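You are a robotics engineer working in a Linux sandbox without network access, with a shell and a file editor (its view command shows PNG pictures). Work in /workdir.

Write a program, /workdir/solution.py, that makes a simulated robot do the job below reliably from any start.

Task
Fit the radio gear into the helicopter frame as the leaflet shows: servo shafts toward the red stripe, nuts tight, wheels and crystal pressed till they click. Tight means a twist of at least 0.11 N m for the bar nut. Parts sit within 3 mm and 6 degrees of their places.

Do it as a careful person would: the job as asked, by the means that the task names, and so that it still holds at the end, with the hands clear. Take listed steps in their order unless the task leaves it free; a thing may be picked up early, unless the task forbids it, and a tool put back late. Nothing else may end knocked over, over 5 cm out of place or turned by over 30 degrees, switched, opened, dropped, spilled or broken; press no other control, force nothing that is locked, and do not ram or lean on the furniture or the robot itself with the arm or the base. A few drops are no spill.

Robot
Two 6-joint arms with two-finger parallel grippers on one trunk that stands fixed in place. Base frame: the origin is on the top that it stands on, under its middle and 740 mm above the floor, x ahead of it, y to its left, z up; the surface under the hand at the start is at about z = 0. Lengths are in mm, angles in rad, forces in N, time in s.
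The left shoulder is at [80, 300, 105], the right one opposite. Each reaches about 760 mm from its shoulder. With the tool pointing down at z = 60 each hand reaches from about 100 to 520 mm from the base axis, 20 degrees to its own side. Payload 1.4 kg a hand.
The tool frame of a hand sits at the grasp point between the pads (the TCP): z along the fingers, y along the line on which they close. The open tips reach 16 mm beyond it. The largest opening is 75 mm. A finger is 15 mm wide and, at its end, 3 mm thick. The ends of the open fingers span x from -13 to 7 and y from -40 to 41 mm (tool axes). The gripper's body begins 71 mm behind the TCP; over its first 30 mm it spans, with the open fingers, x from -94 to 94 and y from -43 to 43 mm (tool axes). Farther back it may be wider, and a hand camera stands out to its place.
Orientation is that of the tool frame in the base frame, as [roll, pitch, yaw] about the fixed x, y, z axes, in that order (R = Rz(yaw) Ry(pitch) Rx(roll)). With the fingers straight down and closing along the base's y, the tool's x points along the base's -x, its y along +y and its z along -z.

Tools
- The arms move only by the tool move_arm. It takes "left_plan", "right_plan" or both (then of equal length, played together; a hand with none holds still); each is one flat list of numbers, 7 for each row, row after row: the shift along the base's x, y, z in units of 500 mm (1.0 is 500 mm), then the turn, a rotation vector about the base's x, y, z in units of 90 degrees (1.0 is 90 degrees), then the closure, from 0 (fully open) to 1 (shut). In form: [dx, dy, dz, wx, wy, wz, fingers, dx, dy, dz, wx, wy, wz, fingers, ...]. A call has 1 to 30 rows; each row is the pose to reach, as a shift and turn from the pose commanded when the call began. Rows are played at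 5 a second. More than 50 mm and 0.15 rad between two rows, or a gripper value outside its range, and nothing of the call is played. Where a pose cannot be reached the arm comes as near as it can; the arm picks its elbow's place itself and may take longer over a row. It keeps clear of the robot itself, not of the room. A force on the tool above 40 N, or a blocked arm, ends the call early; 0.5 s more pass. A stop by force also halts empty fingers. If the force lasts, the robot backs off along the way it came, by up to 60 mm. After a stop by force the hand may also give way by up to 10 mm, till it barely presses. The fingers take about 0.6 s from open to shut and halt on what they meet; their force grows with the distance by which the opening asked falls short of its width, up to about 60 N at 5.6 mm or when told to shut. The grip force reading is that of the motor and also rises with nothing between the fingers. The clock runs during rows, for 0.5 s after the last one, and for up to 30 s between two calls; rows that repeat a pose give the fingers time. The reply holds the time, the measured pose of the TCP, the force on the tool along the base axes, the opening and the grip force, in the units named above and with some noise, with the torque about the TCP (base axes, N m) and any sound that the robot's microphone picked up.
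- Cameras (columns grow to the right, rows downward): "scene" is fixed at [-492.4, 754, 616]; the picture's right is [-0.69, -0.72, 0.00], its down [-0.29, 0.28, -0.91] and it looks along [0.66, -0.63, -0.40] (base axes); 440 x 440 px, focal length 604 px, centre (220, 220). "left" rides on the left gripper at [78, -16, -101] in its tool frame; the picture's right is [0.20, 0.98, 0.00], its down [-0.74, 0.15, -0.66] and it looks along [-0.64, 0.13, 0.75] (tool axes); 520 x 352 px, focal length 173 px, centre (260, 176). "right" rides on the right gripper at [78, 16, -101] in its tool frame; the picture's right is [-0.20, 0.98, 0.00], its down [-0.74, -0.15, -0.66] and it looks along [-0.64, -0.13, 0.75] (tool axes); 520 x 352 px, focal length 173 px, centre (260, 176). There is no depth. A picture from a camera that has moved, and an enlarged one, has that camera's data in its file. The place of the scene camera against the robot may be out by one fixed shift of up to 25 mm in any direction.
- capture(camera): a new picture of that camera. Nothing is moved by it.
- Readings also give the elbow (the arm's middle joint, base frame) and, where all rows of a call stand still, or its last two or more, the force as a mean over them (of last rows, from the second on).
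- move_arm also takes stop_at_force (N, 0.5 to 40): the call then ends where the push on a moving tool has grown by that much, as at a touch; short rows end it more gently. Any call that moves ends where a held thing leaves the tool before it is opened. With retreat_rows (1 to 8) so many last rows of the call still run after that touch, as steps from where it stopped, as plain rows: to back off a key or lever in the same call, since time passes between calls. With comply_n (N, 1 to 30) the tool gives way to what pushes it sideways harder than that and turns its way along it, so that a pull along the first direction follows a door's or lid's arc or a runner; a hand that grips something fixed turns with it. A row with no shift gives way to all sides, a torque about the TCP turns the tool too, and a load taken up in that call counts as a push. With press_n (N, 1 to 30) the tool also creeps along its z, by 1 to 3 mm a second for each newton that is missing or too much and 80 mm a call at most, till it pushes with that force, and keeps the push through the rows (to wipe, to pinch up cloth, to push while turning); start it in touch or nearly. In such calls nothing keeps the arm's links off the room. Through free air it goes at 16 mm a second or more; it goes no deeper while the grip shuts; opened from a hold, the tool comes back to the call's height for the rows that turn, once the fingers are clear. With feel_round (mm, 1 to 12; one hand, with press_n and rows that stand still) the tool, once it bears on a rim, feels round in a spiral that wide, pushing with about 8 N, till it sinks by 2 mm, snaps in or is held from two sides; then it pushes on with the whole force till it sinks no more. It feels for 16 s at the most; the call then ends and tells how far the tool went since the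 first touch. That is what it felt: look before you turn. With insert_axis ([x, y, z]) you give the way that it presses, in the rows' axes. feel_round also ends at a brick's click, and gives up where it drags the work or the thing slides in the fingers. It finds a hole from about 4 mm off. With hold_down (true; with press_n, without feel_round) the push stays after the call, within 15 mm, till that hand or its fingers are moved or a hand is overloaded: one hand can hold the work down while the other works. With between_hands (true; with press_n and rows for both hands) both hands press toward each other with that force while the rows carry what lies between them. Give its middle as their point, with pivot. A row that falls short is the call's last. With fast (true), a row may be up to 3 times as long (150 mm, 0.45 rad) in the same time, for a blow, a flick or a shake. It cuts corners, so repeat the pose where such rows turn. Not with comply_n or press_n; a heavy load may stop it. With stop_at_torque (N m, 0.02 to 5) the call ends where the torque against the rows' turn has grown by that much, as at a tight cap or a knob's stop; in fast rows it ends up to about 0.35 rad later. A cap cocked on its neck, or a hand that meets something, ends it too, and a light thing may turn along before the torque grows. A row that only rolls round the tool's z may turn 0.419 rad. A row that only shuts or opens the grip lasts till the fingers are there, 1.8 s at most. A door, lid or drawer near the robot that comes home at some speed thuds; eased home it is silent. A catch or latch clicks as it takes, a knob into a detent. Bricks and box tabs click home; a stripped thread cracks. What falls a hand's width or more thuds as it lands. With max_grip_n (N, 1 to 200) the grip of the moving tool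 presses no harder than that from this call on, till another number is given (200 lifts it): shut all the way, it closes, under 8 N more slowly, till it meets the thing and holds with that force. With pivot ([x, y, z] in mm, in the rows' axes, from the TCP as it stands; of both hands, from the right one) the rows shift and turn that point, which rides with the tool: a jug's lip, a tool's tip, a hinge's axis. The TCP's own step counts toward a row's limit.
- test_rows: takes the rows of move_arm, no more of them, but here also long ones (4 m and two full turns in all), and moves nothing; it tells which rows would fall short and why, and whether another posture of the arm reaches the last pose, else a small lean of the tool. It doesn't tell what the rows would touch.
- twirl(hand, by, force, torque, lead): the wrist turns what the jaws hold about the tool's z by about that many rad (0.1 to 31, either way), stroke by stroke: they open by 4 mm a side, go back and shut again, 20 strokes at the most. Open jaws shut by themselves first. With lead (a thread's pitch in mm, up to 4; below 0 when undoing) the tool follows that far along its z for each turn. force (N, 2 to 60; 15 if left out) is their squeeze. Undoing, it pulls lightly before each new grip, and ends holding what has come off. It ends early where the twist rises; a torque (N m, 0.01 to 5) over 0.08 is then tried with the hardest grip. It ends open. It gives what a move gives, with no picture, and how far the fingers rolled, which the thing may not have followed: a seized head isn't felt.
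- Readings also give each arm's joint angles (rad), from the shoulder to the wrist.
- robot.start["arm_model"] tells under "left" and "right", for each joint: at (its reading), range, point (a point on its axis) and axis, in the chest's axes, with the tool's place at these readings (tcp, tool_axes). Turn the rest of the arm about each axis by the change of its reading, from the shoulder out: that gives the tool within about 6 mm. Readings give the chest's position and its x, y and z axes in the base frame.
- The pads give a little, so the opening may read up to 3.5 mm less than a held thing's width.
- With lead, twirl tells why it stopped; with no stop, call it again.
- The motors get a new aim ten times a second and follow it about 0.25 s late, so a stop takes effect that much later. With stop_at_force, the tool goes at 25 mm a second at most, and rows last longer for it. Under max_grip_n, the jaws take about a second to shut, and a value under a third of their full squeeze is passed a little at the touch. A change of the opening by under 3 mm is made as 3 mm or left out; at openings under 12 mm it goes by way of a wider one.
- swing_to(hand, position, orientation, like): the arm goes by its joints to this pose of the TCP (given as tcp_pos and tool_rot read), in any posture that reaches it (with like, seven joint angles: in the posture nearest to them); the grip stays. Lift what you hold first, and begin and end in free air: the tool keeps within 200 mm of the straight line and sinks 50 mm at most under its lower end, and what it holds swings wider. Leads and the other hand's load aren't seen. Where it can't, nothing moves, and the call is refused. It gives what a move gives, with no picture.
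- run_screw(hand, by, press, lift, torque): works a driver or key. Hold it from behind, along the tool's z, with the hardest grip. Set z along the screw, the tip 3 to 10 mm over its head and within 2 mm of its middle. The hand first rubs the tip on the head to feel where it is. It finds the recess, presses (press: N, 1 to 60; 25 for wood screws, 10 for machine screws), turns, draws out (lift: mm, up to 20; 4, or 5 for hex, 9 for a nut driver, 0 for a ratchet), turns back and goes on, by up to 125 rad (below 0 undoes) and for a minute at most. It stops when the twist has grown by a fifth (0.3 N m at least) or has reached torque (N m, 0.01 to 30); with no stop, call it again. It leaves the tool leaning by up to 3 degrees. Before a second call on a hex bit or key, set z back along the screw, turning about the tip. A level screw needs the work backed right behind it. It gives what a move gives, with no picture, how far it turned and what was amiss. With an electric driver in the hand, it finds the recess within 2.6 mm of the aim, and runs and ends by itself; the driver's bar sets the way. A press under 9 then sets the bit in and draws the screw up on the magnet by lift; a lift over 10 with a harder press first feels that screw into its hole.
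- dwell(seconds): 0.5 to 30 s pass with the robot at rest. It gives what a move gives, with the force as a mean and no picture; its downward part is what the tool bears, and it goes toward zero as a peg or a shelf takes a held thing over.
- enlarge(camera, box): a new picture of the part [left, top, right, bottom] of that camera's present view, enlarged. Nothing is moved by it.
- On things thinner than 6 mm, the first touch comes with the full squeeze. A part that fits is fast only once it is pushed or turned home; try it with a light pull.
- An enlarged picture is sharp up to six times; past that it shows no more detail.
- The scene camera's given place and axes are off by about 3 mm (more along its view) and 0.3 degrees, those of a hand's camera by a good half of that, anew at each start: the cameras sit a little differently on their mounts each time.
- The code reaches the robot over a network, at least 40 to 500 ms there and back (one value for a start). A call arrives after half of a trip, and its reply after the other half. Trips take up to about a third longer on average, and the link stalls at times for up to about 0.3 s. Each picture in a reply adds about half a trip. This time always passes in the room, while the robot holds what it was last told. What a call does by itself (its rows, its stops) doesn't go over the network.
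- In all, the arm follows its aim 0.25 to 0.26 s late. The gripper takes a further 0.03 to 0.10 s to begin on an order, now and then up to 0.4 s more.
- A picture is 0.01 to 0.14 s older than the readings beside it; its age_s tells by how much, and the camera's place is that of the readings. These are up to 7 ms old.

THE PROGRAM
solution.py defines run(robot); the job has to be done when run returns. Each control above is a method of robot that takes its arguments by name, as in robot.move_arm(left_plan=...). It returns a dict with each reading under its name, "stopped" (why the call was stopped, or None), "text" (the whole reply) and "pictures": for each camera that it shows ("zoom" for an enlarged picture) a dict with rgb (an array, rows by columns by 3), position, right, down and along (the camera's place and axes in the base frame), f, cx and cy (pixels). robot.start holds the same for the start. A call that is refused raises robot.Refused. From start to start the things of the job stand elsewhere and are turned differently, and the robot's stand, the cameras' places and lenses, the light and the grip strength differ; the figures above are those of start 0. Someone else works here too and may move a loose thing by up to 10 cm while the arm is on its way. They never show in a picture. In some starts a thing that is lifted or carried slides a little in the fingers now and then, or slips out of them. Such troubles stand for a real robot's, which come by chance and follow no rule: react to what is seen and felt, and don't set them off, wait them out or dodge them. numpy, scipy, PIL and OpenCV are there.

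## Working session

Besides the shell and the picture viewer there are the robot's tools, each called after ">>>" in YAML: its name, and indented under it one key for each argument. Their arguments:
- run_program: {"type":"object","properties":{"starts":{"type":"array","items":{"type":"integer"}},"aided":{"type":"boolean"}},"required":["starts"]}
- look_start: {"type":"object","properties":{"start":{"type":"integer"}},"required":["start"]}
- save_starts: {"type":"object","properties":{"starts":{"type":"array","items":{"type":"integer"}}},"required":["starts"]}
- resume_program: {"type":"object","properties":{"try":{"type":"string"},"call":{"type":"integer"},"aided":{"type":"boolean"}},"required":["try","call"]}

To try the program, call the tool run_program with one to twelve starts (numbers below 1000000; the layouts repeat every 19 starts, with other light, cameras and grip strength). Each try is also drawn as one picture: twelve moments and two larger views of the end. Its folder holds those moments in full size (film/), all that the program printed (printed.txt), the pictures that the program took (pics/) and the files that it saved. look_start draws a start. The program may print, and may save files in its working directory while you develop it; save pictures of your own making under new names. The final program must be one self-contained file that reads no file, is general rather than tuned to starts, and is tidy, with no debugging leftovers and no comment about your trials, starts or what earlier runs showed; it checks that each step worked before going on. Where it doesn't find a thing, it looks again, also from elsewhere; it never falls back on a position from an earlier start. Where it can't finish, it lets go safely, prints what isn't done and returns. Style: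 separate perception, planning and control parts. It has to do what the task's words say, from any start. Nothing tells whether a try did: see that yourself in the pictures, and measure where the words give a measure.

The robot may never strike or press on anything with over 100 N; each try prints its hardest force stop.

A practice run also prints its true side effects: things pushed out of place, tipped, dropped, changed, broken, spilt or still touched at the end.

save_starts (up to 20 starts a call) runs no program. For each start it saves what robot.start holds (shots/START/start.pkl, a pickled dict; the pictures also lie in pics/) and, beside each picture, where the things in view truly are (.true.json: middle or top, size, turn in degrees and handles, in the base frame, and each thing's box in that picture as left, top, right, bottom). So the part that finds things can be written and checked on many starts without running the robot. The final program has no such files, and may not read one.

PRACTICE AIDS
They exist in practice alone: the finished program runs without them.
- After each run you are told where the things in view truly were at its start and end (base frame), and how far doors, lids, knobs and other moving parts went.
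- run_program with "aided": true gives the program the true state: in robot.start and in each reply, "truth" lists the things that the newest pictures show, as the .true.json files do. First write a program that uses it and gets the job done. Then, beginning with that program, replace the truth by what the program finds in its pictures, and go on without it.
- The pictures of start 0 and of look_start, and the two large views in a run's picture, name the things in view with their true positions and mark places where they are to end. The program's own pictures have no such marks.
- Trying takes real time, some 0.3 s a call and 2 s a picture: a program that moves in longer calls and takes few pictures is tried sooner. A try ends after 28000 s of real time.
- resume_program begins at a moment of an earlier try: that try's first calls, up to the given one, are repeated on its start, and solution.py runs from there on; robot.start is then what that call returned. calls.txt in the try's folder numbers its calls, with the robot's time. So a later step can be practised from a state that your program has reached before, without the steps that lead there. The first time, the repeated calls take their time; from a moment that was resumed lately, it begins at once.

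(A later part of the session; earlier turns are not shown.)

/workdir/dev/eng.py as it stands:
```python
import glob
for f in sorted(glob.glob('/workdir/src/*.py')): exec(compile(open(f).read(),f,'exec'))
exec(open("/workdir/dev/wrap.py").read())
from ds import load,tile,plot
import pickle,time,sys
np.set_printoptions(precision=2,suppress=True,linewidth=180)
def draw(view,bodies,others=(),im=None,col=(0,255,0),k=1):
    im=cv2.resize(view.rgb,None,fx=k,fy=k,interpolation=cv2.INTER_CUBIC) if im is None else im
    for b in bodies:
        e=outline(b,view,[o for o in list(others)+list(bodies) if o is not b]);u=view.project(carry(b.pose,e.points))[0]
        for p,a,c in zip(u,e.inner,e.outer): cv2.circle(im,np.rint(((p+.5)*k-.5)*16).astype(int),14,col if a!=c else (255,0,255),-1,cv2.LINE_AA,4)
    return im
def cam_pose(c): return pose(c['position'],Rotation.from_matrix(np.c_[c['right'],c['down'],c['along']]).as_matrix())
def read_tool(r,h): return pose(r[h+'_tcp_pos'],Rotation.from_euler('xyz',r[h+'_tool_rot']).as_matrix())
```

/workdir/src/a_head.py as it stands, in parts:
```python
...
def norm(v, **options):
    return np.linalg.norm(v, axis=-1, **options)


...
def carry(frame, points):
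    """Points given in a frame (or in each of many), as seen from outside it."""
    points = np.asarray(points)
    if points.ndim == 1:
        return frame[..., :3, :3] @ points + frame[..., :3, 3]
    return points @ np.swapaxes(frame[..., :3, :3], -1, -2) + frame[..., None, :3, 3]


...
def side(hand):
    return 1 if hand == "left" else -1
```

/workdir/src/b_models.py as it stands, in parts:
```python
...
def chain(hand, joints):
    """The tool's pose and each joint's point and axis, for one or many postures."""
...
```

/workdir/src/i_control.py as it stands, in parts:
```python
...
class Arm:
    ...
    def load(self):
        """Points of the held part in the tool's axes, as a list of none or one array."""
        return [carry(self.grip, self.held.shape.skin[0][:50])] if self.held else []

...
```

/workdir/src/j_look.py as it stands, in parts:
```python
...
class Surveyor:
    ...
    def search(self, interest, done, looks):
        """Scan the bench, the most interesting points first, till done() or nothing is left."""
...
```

```bash
cd /workdir/dev; cat > w3.py <<'EOF'
from eng import *
o=sum([pickle.load(open(f,'rb')) for f in glob.glob('../runs/031*/tr.pkl')],[])
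def pts(hand,q):
    T,P,_=chain(hand,q)
    d={'up.5':(P[:,1]+P[:,2])/2,'elb':P[:,2],'f.33':P[:,2]*.67+P[:,3]*.33,'f.67':P[:,2]*.33+P[:,3]*.67,'j4':P[:,3],'j5':P[:,4]}
    for n,v in dict(mot=(-44,0,-115),palm=(-44,0,-72),rearL=(-80,25,-72),rearR=(-80,-25,-72),frL=(-10,25,-72),frR=(-10,-25,-72),cam=(80,0,-110),fin=(-15,0,-30),tip=(0,0,0)).items(): d[n]=carry(T,np.array(v,float))
    return {k:v*[1,side(hand),1] for k,v in d.items()},P*[1,side(hand),1]
def seg(p,a,b):
    a=np.asarray(a,float);b=np.asarray(b,float);t=np.clip(((p-a)*(b-a)).sum(-1)/((b-a)**2).sum(-1),0,1);return norm(p-a-t[:,None]*(b-a))
def feats(hand,q):
    d,P=pts(hand,q);F={}
    for k,p in d.items():
        F[k,'col']=seg(p,(0,0,0),(0,0,700));F[k,'pl']=seg(p,(0,0,0),(0,0,40));F[k,'oth']=seg(p,(60,-300,0),(60,-300,105))
        if k not in('up.5','elb','f.33'): F[k,'own']=seg(p,(60,300,0),(60,300,105));F[k,'plate']=seg(p,(60,220,0),(60,380,0));F[k,'oplate']=seg(p,(60,-220,0),(60,-380,0));F[k,'upper']=seg(p,P[:,1],P[:,1]*.4+P[:,2]*.6)
    return F
free=[];hit=[];Q=[]
for hand,path,oq,t in o:
    m=re.search(r'\(row (\d+): ([^;]*)',t);n=int(m[1])-1 if m else 30
    F=feats(hand,path);K=list(F);A=np.array([F[k] for k in K]).T
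    free+=list(A[4:n])
    if m and 'body' in m[2] and n>5: hit.append(A[n]);Q.append((hand,path[n]))
free=np.array(free);hit=np.array(hit);print(len(free),len(hit))
thr=np.percentile(free,0.03,axis=0)+8;left=np.ones(len(hit),bool)
while True:
    c=(hit[left]<thr).sum(0);k=c.argmax()
    if c[k]<1: break
    print(K[k],round(thr[k]-8),c[k]);left&=hit[:,k]>=thr[k]
print(left.sum())
for i in np.flatnonzero(left)[:30]:
    h,q=Q[i];d,_=pts(h,q[None]);k=np.argsort(hit[i]-thr)[:2];print(q*[side(h),1,1,1,1,1],d['tip'][0].round(),d['j5'][0].round(),[(K[j],round((hit[i]-thr)[j])) for j in k])
EOF
python3 w3.py
```

```text
19166 220
('palm', 'own') 125 36
('fin', 'pl') 102 27
('palm', 'plate') 122 21
('cam', 'upper') 49 20
('frR', 'upper') 87 12
('palm', 'pl') 120 10
('fin', 'oplate') 114 10
('frL', 'upper') 83 9
('tip', 'col') 60 6
('elb', 'pl') 264 3
('palm', 'col') 58 3
('rearL', 'own') 102 3
('rearR', 'pl') 101 3
('cam', 'col') 19 3
('rearR', 'col') 33 2
('rearR', 'own') 96 2
('frL', 'plate') 117 2
('cam', 'pl') 89 2
('tip', 'own') 83 2
('rearL', 'col') 27 1
('cam', 'own') 64 1
('tip', 'pl') 80 1
('tip', 'plate') 61 1
40
[-1.26  0.11  1.64  1.38  0.53  1.47] [108.   3. 141.] [152.  13. 307.] [(('rearR', 'col'), 29), (('tip', 'col'), 39)]
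[-0.09 -0.06  2.37  1.21  0.26 -0.22] [164. 343.  49.] [257. 282. 180.] [(('cam', 'upper'), 10), (('frL', 'upper'), 16)]
[-1.46 -0.02  2.28  1.17  0.04 -0.35] [ 97. 169.  42.] [ 85.  80. 189.] [(('rearL', 'pl'), 3), (('tip', 'plate'), 7)]
[ 2.17  0.05  2.34  1.29 -0.49  0.64] [ 83. 445.  70.] [-57. 470. 167.] [(('palm', 'plate'), 6), (('fin', 'plate'), 13)]
[ 1.71 -0.44  2.44  1.07  0.26  1.93] [ 30. 487.  54.] [ 38. 459. 223.] [(('frR', 'plate'), 25), (('f.67', 'upper'), 30)]
[ 0.82 -0.6   2.35  1.18 -0.04 -0.37] [144. 403.  93.] [155. 401. 265.] [(('cam', 'upper'), 16), (('frL', 'upper'), 25)]
[-1.09 -0.89  2.57  0.95 -0.35 -0.76] [107. 151.  77.] [107. 211. 238.] [(('frL', 'upper'), 7), (('frL', 'own'), 9)]
[-0.34 -0.84  2.37  1.07  0.55  0.52] [177. 185. 138.] [157. 265. 289.] [(('cam', 'own'), 10), (('cam', 'upper'), 13)]
[ 0.89 -0.14  2.4   1.08 -0.02 -0.41] [126. 405.  29.] [183. 453. 184.] [(('tip', 'plate'), 7), (('fin', 'plate'), 9)]
[-0.07  0.07  2.33  1.16 -0.33 -0.17] [171. 245.  32.] [278. 284. 162.] [(('cam', 'upper'), 3), (('cam', 'own'), 25)]
[-1.34 -0.22  2.39  1.08  0.06 -0.43] [117. 178.  40.] [103. 115. 199.] [(('frL', 'plate'), 1), (('fin', 'plate'), 8)]
[ 1.61  0.17  2.22  1.24 -0.17  0.31] [ 96. 429.  39.] [ 50. 540. 161.] [(('fin', 'plate'), 0), (('tip', 'plate'), 3)]
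[-0.32 -0.05  2.43  1.15  0.2   0.61] [145. 263.  23.] [241. 240. 164.] [(('tip', 'own'), 1), (('frR', 'upper'), 3)]
[-1.8  -0.48  2.33  0.85 -0.15 -0.49] [15. 85. 96.] [ 19. 123. 264.] [(('rearR', 'col'), 3), (('tip', 'pl'), 14)]
[-1.31 -0.15  2.4   1.15 -0.26  0.29] [141. 209.  45.] [110. 117. 187.] [(('frR', 'plate'), 2), (('palm', 'plate'), 10)]
[ 0.22 -0.55  2.45  1.07  0.21  0.56] [198. 318.  63.] [203. 332. 235.] [(('frR', 'upper'), 13), (('frR', 'own'), 16)]
[-0.24 -0.15  2.34  1.06  0.11 -0.12] [205. 289.  40.] [260. 251. 199.] [(('cam', 'upper'), 11), (('cam', 'own'), 25)]
[ 0.94 -0.16  2.34  1.19 -0.09 -0.45] [135. 396.  49.] [176. 459. 203.] [(('frL', 'plate'), 19), (('fin', 'plate'), 21)]
[ 1.68 -0.14  2.31  1.16 -0.05  0.39] [ 21. 430.  50.] [ 37. 504. 205.] [(('tip', 'plate'), 12), (('fin', 'plate'), 12)]
[-1.14 -0.81  2.36  1.11  0.14  0.33] [113. 162. 119.] [105. 202. 286.] [(('cam', 'upper'), 12), (('cam', 'own'), 14)]
[-1.51  0.13  1.88  0.56  0.39  0.61] [122. -97.  97.] [ 80. -41. 254.] [(('cam', 'pl'), 1), (('cam', 'col'), 6)]
[ 0.24  0.07  2.36  1.14 -0.11  0.29] [154. 356.  23.] [266. 351. 153.] [(('cam', 'upper'), 16), (('tip', 'own'), 18)]
[-1.34 -0.64  2.35  1.1  -0.01 -0.07] [ 96. 153. 101.] [ 91. 165. 272.] [(('cam', 'upper'), 4), (('cam', 'own'), 12)]
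[ 0.59 -0.4   2.5   1.16 -0.18  1.23] [120. 425.  50.] [186. 384. 204.] [(('frR', 'upper'), 1), (('frR', 'own'), 4)]
[-0.16 -0.77  2.45  0.81 -0.41 -0.13] [238. 209. 119.] [189. 279. 268.] [(('cam', 'upper'), 8), (('cam', 'own'), 9)]
[-1.56 -0.21  2.    1.27  0.62  1.81] [124.  54. 135.] [ 62.  77. 294.] [(('cam', 'col'), 11), (('frL', 'col'), 41)]
[-1.42 -0.07  2.24  1.31  0.18 -0.36] [122. 188.  72.] [ 92.  90. 210.] [(('frL', 'plate'), 24), (('fin', 'plate'), 26)]
[ 0.15 -0.58  2.47  0.84  0.07  0.38] [244. 333.  69.] [214. 323. 238.] [(('cam', 'upper'), 20), (('cam', 'own'), 20)]
[ 1.12 -0.77  2.58  0.61 -0.28 -0.24] [185. 476.  90.] [120. 424. 240.] [(('cam', 'plate'), 2), (('cam', 'upper'), 14)]
[ 1.27 -0.28  2.32  1.24 -0.12 -0.5 ] [ 96. 414.  67.] [113. 474. 227.] [(('tip', 'plate'), 14), (('fin', 'plate'), 18)]
```

```bash
cd /workdir && wc -l src/*.py && ls runs | tail -8 && ls dev | head -100
```

```text
   103 src/a_head.py
   241 src/b_models.py
    81 src/c_shapes.py
   133 src/c_zparts.py
   272 src/d_fit.py
   117 src/e_calibration.py
   283 src/f_find.py
    43 src/g_scene.py
   140 src/h_plan.py
   236 src/h_zgrasp.py
   270 src/i_control.py
   232 src/j_look.py
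   202 src/k_handle.py
   223 src/l_job.py
  2576 total
028_start195
028_start196
028_start197
029_start190
029_start194
030_start190
031_start190
031_start194
ba0.py
ba1.py
ba2.py
cal7.pkl
close.pkl
col.pkl
dims.py
ds.py
ed.py
eng.py
ex.py
fing.pkl
fr.py
g1.py
g2.py
g3.py
g4.py
g5.py
g6.py
g7.py
h1.py
h2.py
h3.py
h4.py
h5.py
i1.py
i2.py
i3.py
i4.py
i5.py
j1.py
j2.py
j3.py
j4.py
k0.py
k1.py
kin.py
look0.py
m1.py
m2.py
m3.py
m4.py
m5.py
m6.py
m7.py
m8.py
n1.py
n2.py
p1.py
p2.py
play.pkl
pv.py
ref.py
sh.py
sv.py
t.py
tab.py
w1.py
w2.py
w3.py
wrap.py
x0.py
x1.py
x2.py
x3.py
x4.py
x5.py
x6.py
```

```bash
cd /workdir && cat src/a_head.py src/b_models.py src/c_shapes.py
```

```text
"""Fit the radio gear into the helicopter frame.

The file has five parts: models (the arm, the hand and the things), perception (finding
them in pictures), planning (grasps and paths), control (driving the soft joints) and the
job itself.  Lengths are in mm and angles in rad; a pose is a 4 x 4 matrix.
"""
import itertools
import os
import re
from dataclasses import dataclass, field
from functools import cached_property, lru_cache, partial

os.environ.setdefault("OPENBLAS_NUM_THREADS", "1")

import cv2
import numpy as np
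from scipy.optimize import least_squares, lsq_linear
from scipy.spatial import ConvexHull
from scipy.spatial.transform import Rotation

cv2.setNumThreads(1)

# ======================================================================================
# Geometry
# ======================================================================================

DEG = np.pi / 180
X, Y, Z = np.eye(3)
COMPASS = np.array([[np.cos(a), np.sin(a), 0] for a in np.arange(8) * np.pi / 4])
HANDS = ("right", "left")


def norm(v, **options):
    return np.linalg.norm(v, axis=-1, **options)


def unit(v):
    return v / np.maximum(norm(v, keepdims=True), 1e-9)


def turn(vector):
    """Rotation matrices of rotation vectors."""
    vector = np.asarray(vector, float)
    return Rotation.from_rotvec(vector.reshape(-1, 3)).as_matrix().reshape(vector.shape + (3,))


def turn_of(matrix):
    """Rotation vectors of rotation matrices or poses."""
    matrix = matrix[..., :3, :3]
    return Rotation.from_matrix(matrix.reshape(-1, 3, 3)).as_rotvec().reshape(matrix.shape[:-1])


def pose(position=(0, 0, 0), rotation=np.eye(3)):
    position, rotation = np.asarray(position, float), np.asarray(rotation, float)
    out = np.zeros(np.broadcast_shapes(position.shape[:-1], rotation.shape[:-2]) + (4, 4))
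    out[..., :3, :3], out[..., :3, 3], out[..., 3, 3] = rotation, position, 1
    return out


def inverse(frame):
    back = np.swapaxes(frame[..., :3, :3], -1, -2)
    return pose(-(back @ frame[..., :3, 3:])[..., 0], back)


def carry(frame, points):
    """Points given in a frame (or in each of many), as seen from outside it."""
    points = np.asarray(points)
    if points.ndim == 1:
        return frame[..., :3, :3] @ points + frame[..., :3, 3]
    return points @ np.swapaxes(frame[..., :3, :3], -1, -2) + frame[..., None, :3, 3]


def shifted(frame, by):
    return pose(frame[..., :3, 3] + by, frame[..., :3, :3])


def nudged(frame, step):
    """A pose moved by step[:3] and turned about its own origin by step[3:]."""
    return pose(frame[..., :3, 3] + step[..., :3], turn(step[..., 3:]) @ frame[..., :3, :3])


def step_between(start, end):
    """The step that nudges start onto end."""
    return np.concatenate([end[..., :3, 3] - start[..., :3, 3], turn_of(end @ inverse(start))], -1)


def angle_between(a, b):
    return np.arccos(np.clip((unit(a) * unit(b)).sum(-1), -1, 1))


def swing(a, b):
    """The smallest rotation that takes direction a to direction b."""
    return turn(unit(np.cross(a, b)) * angle_between(a, b)[..., None])


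def other(hand):
    return HANDS[hand == "right"]


def side(hand):
    return 1 if hand == "left" else -1


# ======================================================================================
# Models: the arm
# ======================================================================================

LINKS = np.array([[0, 0, 0], [20, 0, 0], [0, 0, 264], [-60, 0, 245], [0, 0, 74], [0, 0, 0.]])
JOINT_AXES = np.array([Z, Y, Y, Y, X, Z])
WRIST_TO_TOOL = np.array([44, 0, 166.3])
JOINT_LOW = np.array([-2.58, -1.535, 0.035, -1.535, -1.535, -2.059])
JOINT_HIGH = np.array([2.58, 2.059, 3.054, 1.535, 1.535, 2.059])
SHOULDER_JOINT = np.eye(6)[1]
FULL_OPENING = 75.0
DOWN = np.diag([-1.0, 1, -1])
PAD = np.array([0, 0, 11.0])
TIP = np.array([1.0, 0, 16])


def shoulder(hand):
    return np.array([60.0, 300 * side(hand), 105])


def chain(hand, joints):
    """The tool's pose and each joint's point and axis, for one or many postures."""
    joints = np.asarray(joints, float)
    place, axes = shoulder(hand), np.broadcast_to(np.eye(3), joints.shape[:-1] + (3, 3))
    turns = turn(joints[..., None] * JOINT_AXES)
    points, directions = [], []
    for j in range(6):
        place = place + axes @ LINKS[j]
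        axes = axes @ turns[..., j, :, :]
        points.append(place)
        directions.append(axes @ JOINT_AXES[j])
    return pose(place + axes @ WRIST_TO_TOOL, axes), np.stack(points, -2), np.stack(directions, -2)


def tool_pose(hand, joints):
    return chain(hand, joints)[0]


def jacobian(hand, joints, point):
    """Shift of a point that rides with the tool, and the tool's turn, for each joint."""
    _, points, axes = chain(hand, joints)
    return np.vstack([np.cross(axes, point - points).T, axes.T])


def joints_for(hand, tool, stretch=False):
    """Joint angles for one or many tool poses; beyond the arm's length NaN, or the stretched arm's."""
    wrist = carry(tool, -WRIST_TO_TOOL) - shoulder(hand)
    swivel = np.arctan2(wrist[..., 1], wrist[..., 0])
    axes = turn(-swivel[..., None] * Z) @ tool[..., :3, :3]
    pitch = np.arctan2(axes[..., 0, 2], axes[..., 2, 2]) % (2 * np.pi)
    out = norm(wrist[..., :2]) - LINKS[1, 0] - LINKS[4, 2] * np.sin(pitch)
    up = wrist[..., 2] - LINKS[4, 2] * np.cos(pitch)
    upper, fore = norm(LINKS[2]), norm(LINKS[3])
    cosine = (out ** 2 + up ** 2 - upper ** 2 - fore ** 2) / (2 * upper * fore)
    bend = np.arccos(np.where(np.abs(cosine) < 1, cosine, np.sign(cosine) if stretch else np.nan))
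    lift = np.arctan2(out, up) - np.arctan2(fore * np.sin(bend), upper + fore * np.cos(bend))
    elbow = bend - np.arctan2(LINKS[3, 0], LINKS[3, 2])
    return np.stack([swivel, lift, elbow, pitch - lift - elbow,
                     -np.arcsin(np.clip(axes[..., 1, 2], -1, 1)),
                     np.arctan2(axes[..., 1, 0], axes[..., 1, 1])], -1)


def weight_torque(hand, joints):
    """The torque (N m) that the arm's own weight puts on each joint."""
    tool, points, axes = chain(hand, joints)
    masses = ((points[1:3].mean(0), 1.5, 2), (points[2:4].mean(0), 1.0, 3),
              (points[4], 0.8, 4), (carry(tool, [-34, 0, -86.]), 0.8, 6))
    torque = np.zeros(6)
    for centre, mass, count in masses:
        moments = np.cross(centre - points[:count], -9.8e-3 * mass * Z)
        torque[:count] += (axes[:count] * moments).sum(1)
    return torque


# ======================================================================================
# Models: colours and shapes
# ======================================================================================

# Each material as blobs (mean, spread) in log brightness, log red/green and log green/blue,
# taken relative to the mat.
COLOURS = {
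    "mat": [((-0.15, 0, 0), (0.3, 0.009, 0.009)), ((-0.6, 0, 0), (0.3, 0.016, 0.016))],
    "wood": [((-0.35, 0.21, 0.29), (0.25, 0.022, 0.033)), ((-0.9, 0.24, 0.32), (0.35, 0.03, 0.05))],
    "ply": [((0.05, 0.15, 0.28), (0.2, 0.03, 0.05)), ((-0.5, 0.2, 0.38), (0.35, 0.03, 0.05)),
            ((0.25, 0.04, 0.22), (0.12, 0.05, 0.05))],
    "black": [((-1.3, 0.04, 0.02), (0.4, 0.028, 0.028)), ((-0.5, 0.038, 0.015), (0.3, 0.014, 0.014))],
    "white": [((0.18, 0.05, 0.07), (0.16, 0.013, 0.016)), ((0.25, 0.02, 0.02), (0.12, 0.03, 0.03)),
              ((-0.45, 0.07, 0.1), (0.35, 0.025, 0.03))],
    "silver": [((-0.2, 0.025, 0.012), (0.38, 0.017, 0.017)), ((-0.55, 0.08, 0.08), (0.3, 0.03, 0.04)),
               ((0.3, 0.02, 0.02), (0.12, 0.02, 0.02))],
    "brass": [((-0.7, 0.19, 0.6), (0.4, 0.04, 0.08)), ((0.1, 0.13, 0.52), (0.25, 0.05, 0.11)),
              ((-1.1, 0.35, 0.78), (0.3, 0.06, 0.1)), ((0.35, 0.03, 0.22), (0.12, 0.04, 0.12))],
    "blue": [((-0.65, -0.45, -0.5), (0.42, 0.11, 0.07)), ((-0.05, -0.15, -0.3), (0.22, 0.07, 0.09))],
    "green": [((-0.8, -0.5, 0.52), (0.55, 0.12, 0.13)), ((-0.6, -0.25, 0.25), (0.6, 0.08, 0.08))],
    "red": [((-0.7, 0.8, 0.09), (0.5, 0.2, 0.05)), ((-0.15, 0.5, 0.05), (0.2, 0.13, 0.035))],
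    "orange": [((-0.4, 0.53, 0.7), (0.35, 0.07, 0.16)), ((0, 0.35, 0.36), (0.2, 0.07, 0.09)),
               ((0.15, 0.15, 0.3), (0.12, 0.07, 0.08)), ((-1.7, 0.38, 0.34), (0.22, 0.06, 0.08))],
}
MATERIAL = {name: index for index, name in enumerate(COLOURS)}
MAT_TOP = 12.0


@dataclass
class Solid:
    """A convex piece of a shape: its corners, material and the radius of its edges."""
    corners: np.ndarray
    material: str
    rounding: float = 0.0
    radius: float = 0.0
    printed: bool = False
    traced: bool = True

    @cached_property
    def planes(self):
        planes = ConvexHull(self.corners).equations
        return planes[np.unique(planes.round(4) + 0.0, axis=0, return_index=True)[1]]

    def edges(self, spacing):
        """Rows of point, tangent, the normals of the two faces, and rounding radius."""
        rows = []
        if self.radius:
            middle = self.corners.mean(0) * [1, 1, 0]
            low, high = self.corners[:, 2].min(), self.corners[:, 2].max()
            count = max(4, int(2 * np.pi * self.radius / spacing))
            for a in np.arange(count) * 2 * np.pi / count:
                out = np.array([np.cos(a), np.sin(a), 0])
                for height, cap in ((high, Z), (low, -Z))[:1 if self.printed else 2]:
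                    rim = middle + out * self.radius + height * Z
                    rows.append([*rim, *np.cross(Z, out), *cap, *out, self.rounding])
            for height in np.arange(low + spacing / 2, high, spacing):
                for way in (Z, -Z):
                    rows.append([*(middle + height * Z), *way, 0, 0, 0, 0, 0, 0, self.radius])
            return rows
        on = np.abs(self.corners @ self.planes[:, :3].T + self.planes[:, 3]) < 1e-3
        for a, b in itertools.combinations(np.argsort(-self.planes[:, 2]), 2):
            ends = self.corners[on[:, a] & on[:, b]]
            if len(ends) != 2 or self.printed and self.planes[a, 2] < 0.9:
                continue
            length = norm(ends[1] - ends[0]) - 2 * self.rounding
            count, along = round(length / spacing), unit(ends[1] - ends[0])
            for k in range(count):
                point = ends.mean(0) + along * length * ((k + 0.5) / count - 0.5)
                rows.append([*point, *along, *self.planes[a, :3], *self.planes[b, :3], self.rounding])
        return rows


def block(xs, ys, zs, material, rounding=0.0, **options):
    """A box; a single number for xs or ys is a width about the middle."""
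    xs, ys = [(-v / 2, v / 2) if np.isscalar(v) else v for v in (xs, ys)]
    return Solid(np.array(list(itertools.product(xs, ys, zs)), float), material, rounding, **options)


def drum(x, y, diameter, zs, material, rounding=0.0, **options):
    angles = np.arange(16) * np.pi / 8
    corners = [(x + 0.505 * diameter * np.cos(a), y + 0.505 * diameter * np.sin(a), z)
               for a in angles for z in zs]
    return Solid(np.array(corners), material, rounding, diameter / 2, **options)


def can(length, width, chamfer, zs, material):
    """A box with its upright edges cut off."""
    section = [(length / 2, width / 2 - chamfer), (length / 2 - chamfer, width / 2)]
    return Solid(np.array([(a * x, b * y, z) for x, y in section for a in (-1, 1) for b in (-1, 1) for z in zs]), material)


def label(xs, ys, z, material):
    return block(xs, ys, (z, z + 0.1), material, printed=True)


def dot(x, y, diameter, z, material):
    return drum(x, y, diameter, (z, z + 0.1), material, printed=True)


class Shape:
    """A union of convex solids, with points sampled along its edges and over its skin.

    A material that mirrors its surroundings counts for little in judging a fit.
    """

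    def __init__(self, solids, spacing=2.0, mirror=None):
        self.trust = np.array([0.25 if name == mirror else 1 for name in COLOURS])
        self.solids, self.spacing = solids, spacing
        self.planes = np.vstack([s.planes for s in solids])
        self.owner = np.repeat(np.arange(len(solids)), [len(s.planes) for s in solids])
        self.first = np.searchsorted(self.owner, np.arange(len(solids)))
        self.materials = np.array([MATERIAL[s.material] for s in solids])
        self.printed = np.array([s.printed for s in solids])
        self.centres = np.array([s.corners.mean(0) for s in solids])
        self.radii = np.array([norm(s.corners - c).max() for s, c in zip(solids, self.centres)])
        self.corners = np.vstack([s.corners for s in solids if not s.printed])
        self.low, self.high = self.corners.min(0), self.corners.max(0)
        self.middle = (self.low + self.high) / 2
        self.radius = norm(self.corners - self.middle).max()

    @cached_property
    def edges(self):
        rows = np.array([row + [k] for k, solid in enumerate(self.solids) if solid.traced
                         for row in solid.edges(self.spacing)])
        owner, aside = rows[:, 13].astype(int), 0.05 * (rows[:, 6:9] - rows[:, 9:12])
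        alike = (self.materials[:, None] == self.materials[owner]) & (np.arange(len(self.solids))[:, None] != owner)
        inside = np.minimum(self.distances(rows[:, :3] + aside), self.distances(rows[:, :3] - aside)) < 0
        return rows[~(inside & alike).any(0)]

    def distances(self, points):
        """How far each point lies outside each solid (a lower bound; negative inside)."""
        return np.maximum.reduceat(self.planes[:, :3] @ points.T + self.planes[:, 3:], self.first)

    @cached_property
    def skin(self):
        """Points spread over the outer surface, their normals (scaled by area) and materials."""
        rng = np.random.default_rng(0)
        faces = [(s.corners[corner], plane[:3], k) for k, s in enumerate(self.solids) if not s.printed
                 for hull in [ConvexHull(s.corners)] for corner, plane in zip(hull.simplices, hull.equations)]
        corners, normals, owners = map(np.array, zip(*faces))
        areas = norm(np.cross(corners[:, 1] - corners[:, 0], corners[:, 2] - corners[:, 0])) / 2
        chosen = rng.choice(len(areas), 6000, p=areas / areas.sum())
        points = np.einsum("nk,nkj->nj", rng.dirichlet([1, 1, 1], len(chosen)), corners[chosen])
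        covered = self.distances(points + 0.05 * normals[chosen]) < 0
        free = ~covered[~self.printed].any(0)
        top = np.where(covered.any(0), len(covered) - 1 - covered[::-1].argmax(0), owners[chosen])
        points, normals, top = points[free], normals[chosen][free], top[free]
        count = 600 if self.radius > 100 else 220
        keep, gaps = [], np.full(len(points), np.inf)
        for _ in range(count):
            keep.append(gaps.argmax())
            gaps = np.minimum(gaps, norm(points - points[keep[-1]]))
        return points[keep], normals[keep] * areas.sum() * free.mean() / count, self.materials[top[keep]]

    @cached_property
    def area(self):
        """The mean area of the outline."""
        return norm(self.skin[1]).sum() / 4


@dataclass(eq=False)
class Body:
    """A shape at a pose."""
    shape: Shape
    pose: np.ndarray


# ======================================================================================
# Models: the hand, the helicopter frame and the parts
# ======================================================================================

# Sections through a finger: z, the x of its two edges, the y of its inner face and of its back.
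FINGER = np.array([[14.4, 5.8, -6.1, -0.12, 2.86], [-12.3, 5.7, -30, 0.75, 7.64], [-56, 6, -66, 3.5, 25.7]])


@lru_cache(8)
def hand_shape(opening):
    """The hand as its own camera sees it."""
    rings = [np.array([(front, inner, z), (front, back, z), (rear, inner, z), (rear, inner + 2, z)])
             + opening / 2 * Y for z, front, rear, inner, back in FINGER]
    fingers = [Solid(np.vstack(rings[k:k + 2]) * [1, way, 1], "black") for way in (1, -1) for k in (0, 1)]
    palm = block((-100, 9), max(opening + 60, 100), (-150, -52), "black", traced=False)
    return Shape(fingers + [palm], 1.5)


HAND_BODY = Shape([block((-98, 8), 88, (-92, -53), "black"), drum(-44, 0, 66, (-215, -90), "black"),
                   block((-44, 97), 56, (-128, -97), "black")])
LIMBS = [Shape([drum(0, 0, width, (-45, length + 45), "black")]) for width, length in ((100, 264), (110, 252), (80, 74))]
ARM_FOOT = Shape([drum(0, 0, 110, (-105, 30), "black"), block(90, 210, (-105, -95), "black")])
TRUNK = Shape([drum(0, 0, 120, (0, 45), "black"), drum(-5, 0, 70, (0, 600), "black")])


def arm_bodies(hand, joints):
    points = chain(hand, joints)[1]
    return [Body(ARM_FOOT, pose(points[0]))] + [Body(limb, pose(a, swing(Z, b - a)))
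                                                for limb, a, b in zip(LIMBS, points[1:], points[2:])]


# The world's axes are those of the helicopter frame: x toward the red stripe, z up from the table.
DECK, TRAY, RIM, STUD_TOP = 52.0, 26.1, 33.9, 78.0
SLOTS = [(0, y) for y in (0, -40, -80, -120)]
STUDS = [(27.5, -60), (-27.5, -60)]
POCKETS = {"receiver": (29, 64, 47.5, 33.5), "gyro": (-29, 64, 41.5, 41.5), "battery": (0, 122, 57.5, 30.5)}
MAT = ((-219, 79), (-290, 290))


def frame_shape():
    sheet = (DECK - 0.1, DECK)
    cuts = [-144.8] + [y + way * 10.5 for _, y in SLOTS[::-1] for way in (-1, 1)] + [25]
    solids = [block(124, 300, (MAT_TOP, 19), "black", traced=False),
              block(88, (-144, 24), (19, DECK - 3), "black", traced=False),
              block(115.6, (26.2, 145.9), (23, TRAY), "ply")]
    solids += [block(41, cuts[k:k + 2], sheet, "ply") for k in range(0, len(cuts), 2)]
    solids += [drum(x, y, 5, (DECK, STUD_TOP), "silver", 1.2) for x, y in STUDS]
    for way in (-1, 1):
        solids += [block((way * 20.5, way * 44.9), (-144.8, 25), sheet, "ply"),
                   block((way * 30, way * 34), (-136, 16), (DECK, DECK + 2.5), "ply", traced=False)]
        for x, y, length, width in POCKETS.values():
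            a, b, wall = length / 2, width / 2, 4
            solids += [block((x + way * a, x + way * (a + wall)), (y - b - wall, y + b + wall), (TRAY, RIM), "black"),
                       block((x - a, x + a), (y + way * b, y + way * (b + wall)), (TRAY, RIM), "black")]
    return Shape(solids + [label((37, 44), (-130, 10), DECK, "red")], 4)


FRAME = frame_shape()
GROUND = Shape([block(*MAT, (MAT_TOP - 1, MAT_TOP), "mat"), block(*MAT, (0, MAT_TOP - 1), "wood"),
                block(3000, 3000, (-10, -0.5), "wood", traced=False)])
HOLDER = Shape([block((-129, -111), (118, 142), (MAT_TOP, 20), "white", 1)])
LEAFLET = Shape([Solid(np.array([(x, y, z) for x, z in ((105, 0), (290, 0), (275, 268)) for y in (-215, 215.)]), "white")], 10)

SHAFT = 9.1
WHEEL_DOTS = carry(pose(rotation=turn(np.arange(12)[:, None] * np.pi / 6 * Z)), [8.8, 0, 9])
SERVO = Shape([block(40, 20, (0, 36), "black", 1), block(54.3, 18.2, (26, 28.5), "black", 0.4),
               drum(SHAFT, 0, 15.5, (36, 38.5), "black"), drum(SHAFT, 0, 5.8, (38.5, 44), "white", 2.8),
               label((-17.9, -1.5), 15.4, 36, "white")])
BAR = Shape([block(12, 152, (0, 7), "blue", 0.5), drum(0, 0, 16, (0, 16), "blue", 0.5),
             dot(0, 0, 6.4, 16, "black")])
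NUT = Shape([drum(0, 0, 17.7, (0, 11.2), "brass", 0.7), dot(0, 0, 6.8, 11.2, "black")], 1.2)
WHEEL = Shape([drum(0, 0, 23, (4, 9), "white", 0.3), drum(0, 0, 10, (0, 4), "white"), dot(0, 0, 4.6, 9, "silver")]
              + [dot(x, y, 1.4, z, "black") for x, y, z in WHEEL_DOTS], 1.2)
RECEIVER = Shape([block(46, 32, (0, 22), "red", 1.2), label((-19.3, -8.3), 27.8, 22, "white"),
                  label(6.7, 12.7, 22, "black")]
                 + [label((11, 19), (y - 1.35, y + 1.35), 22, "black") for y in range(-12, 13, 4)])
GYRO = Shape([block(40, 40, (0, 34), "silver", 2), label(13.9, 29.8, 34, "black")])
BATTERY = Shape([block(56, 29, (0, 29), "green", 2), label(24.2, 22.2, 29, "white")])
CRYSTAL = Shape([can(6, 12, 1.5, (0, 12), "silver"), block(6, 12, (12, 21), "orange", 0.6)], 1, mirror="silver")
```

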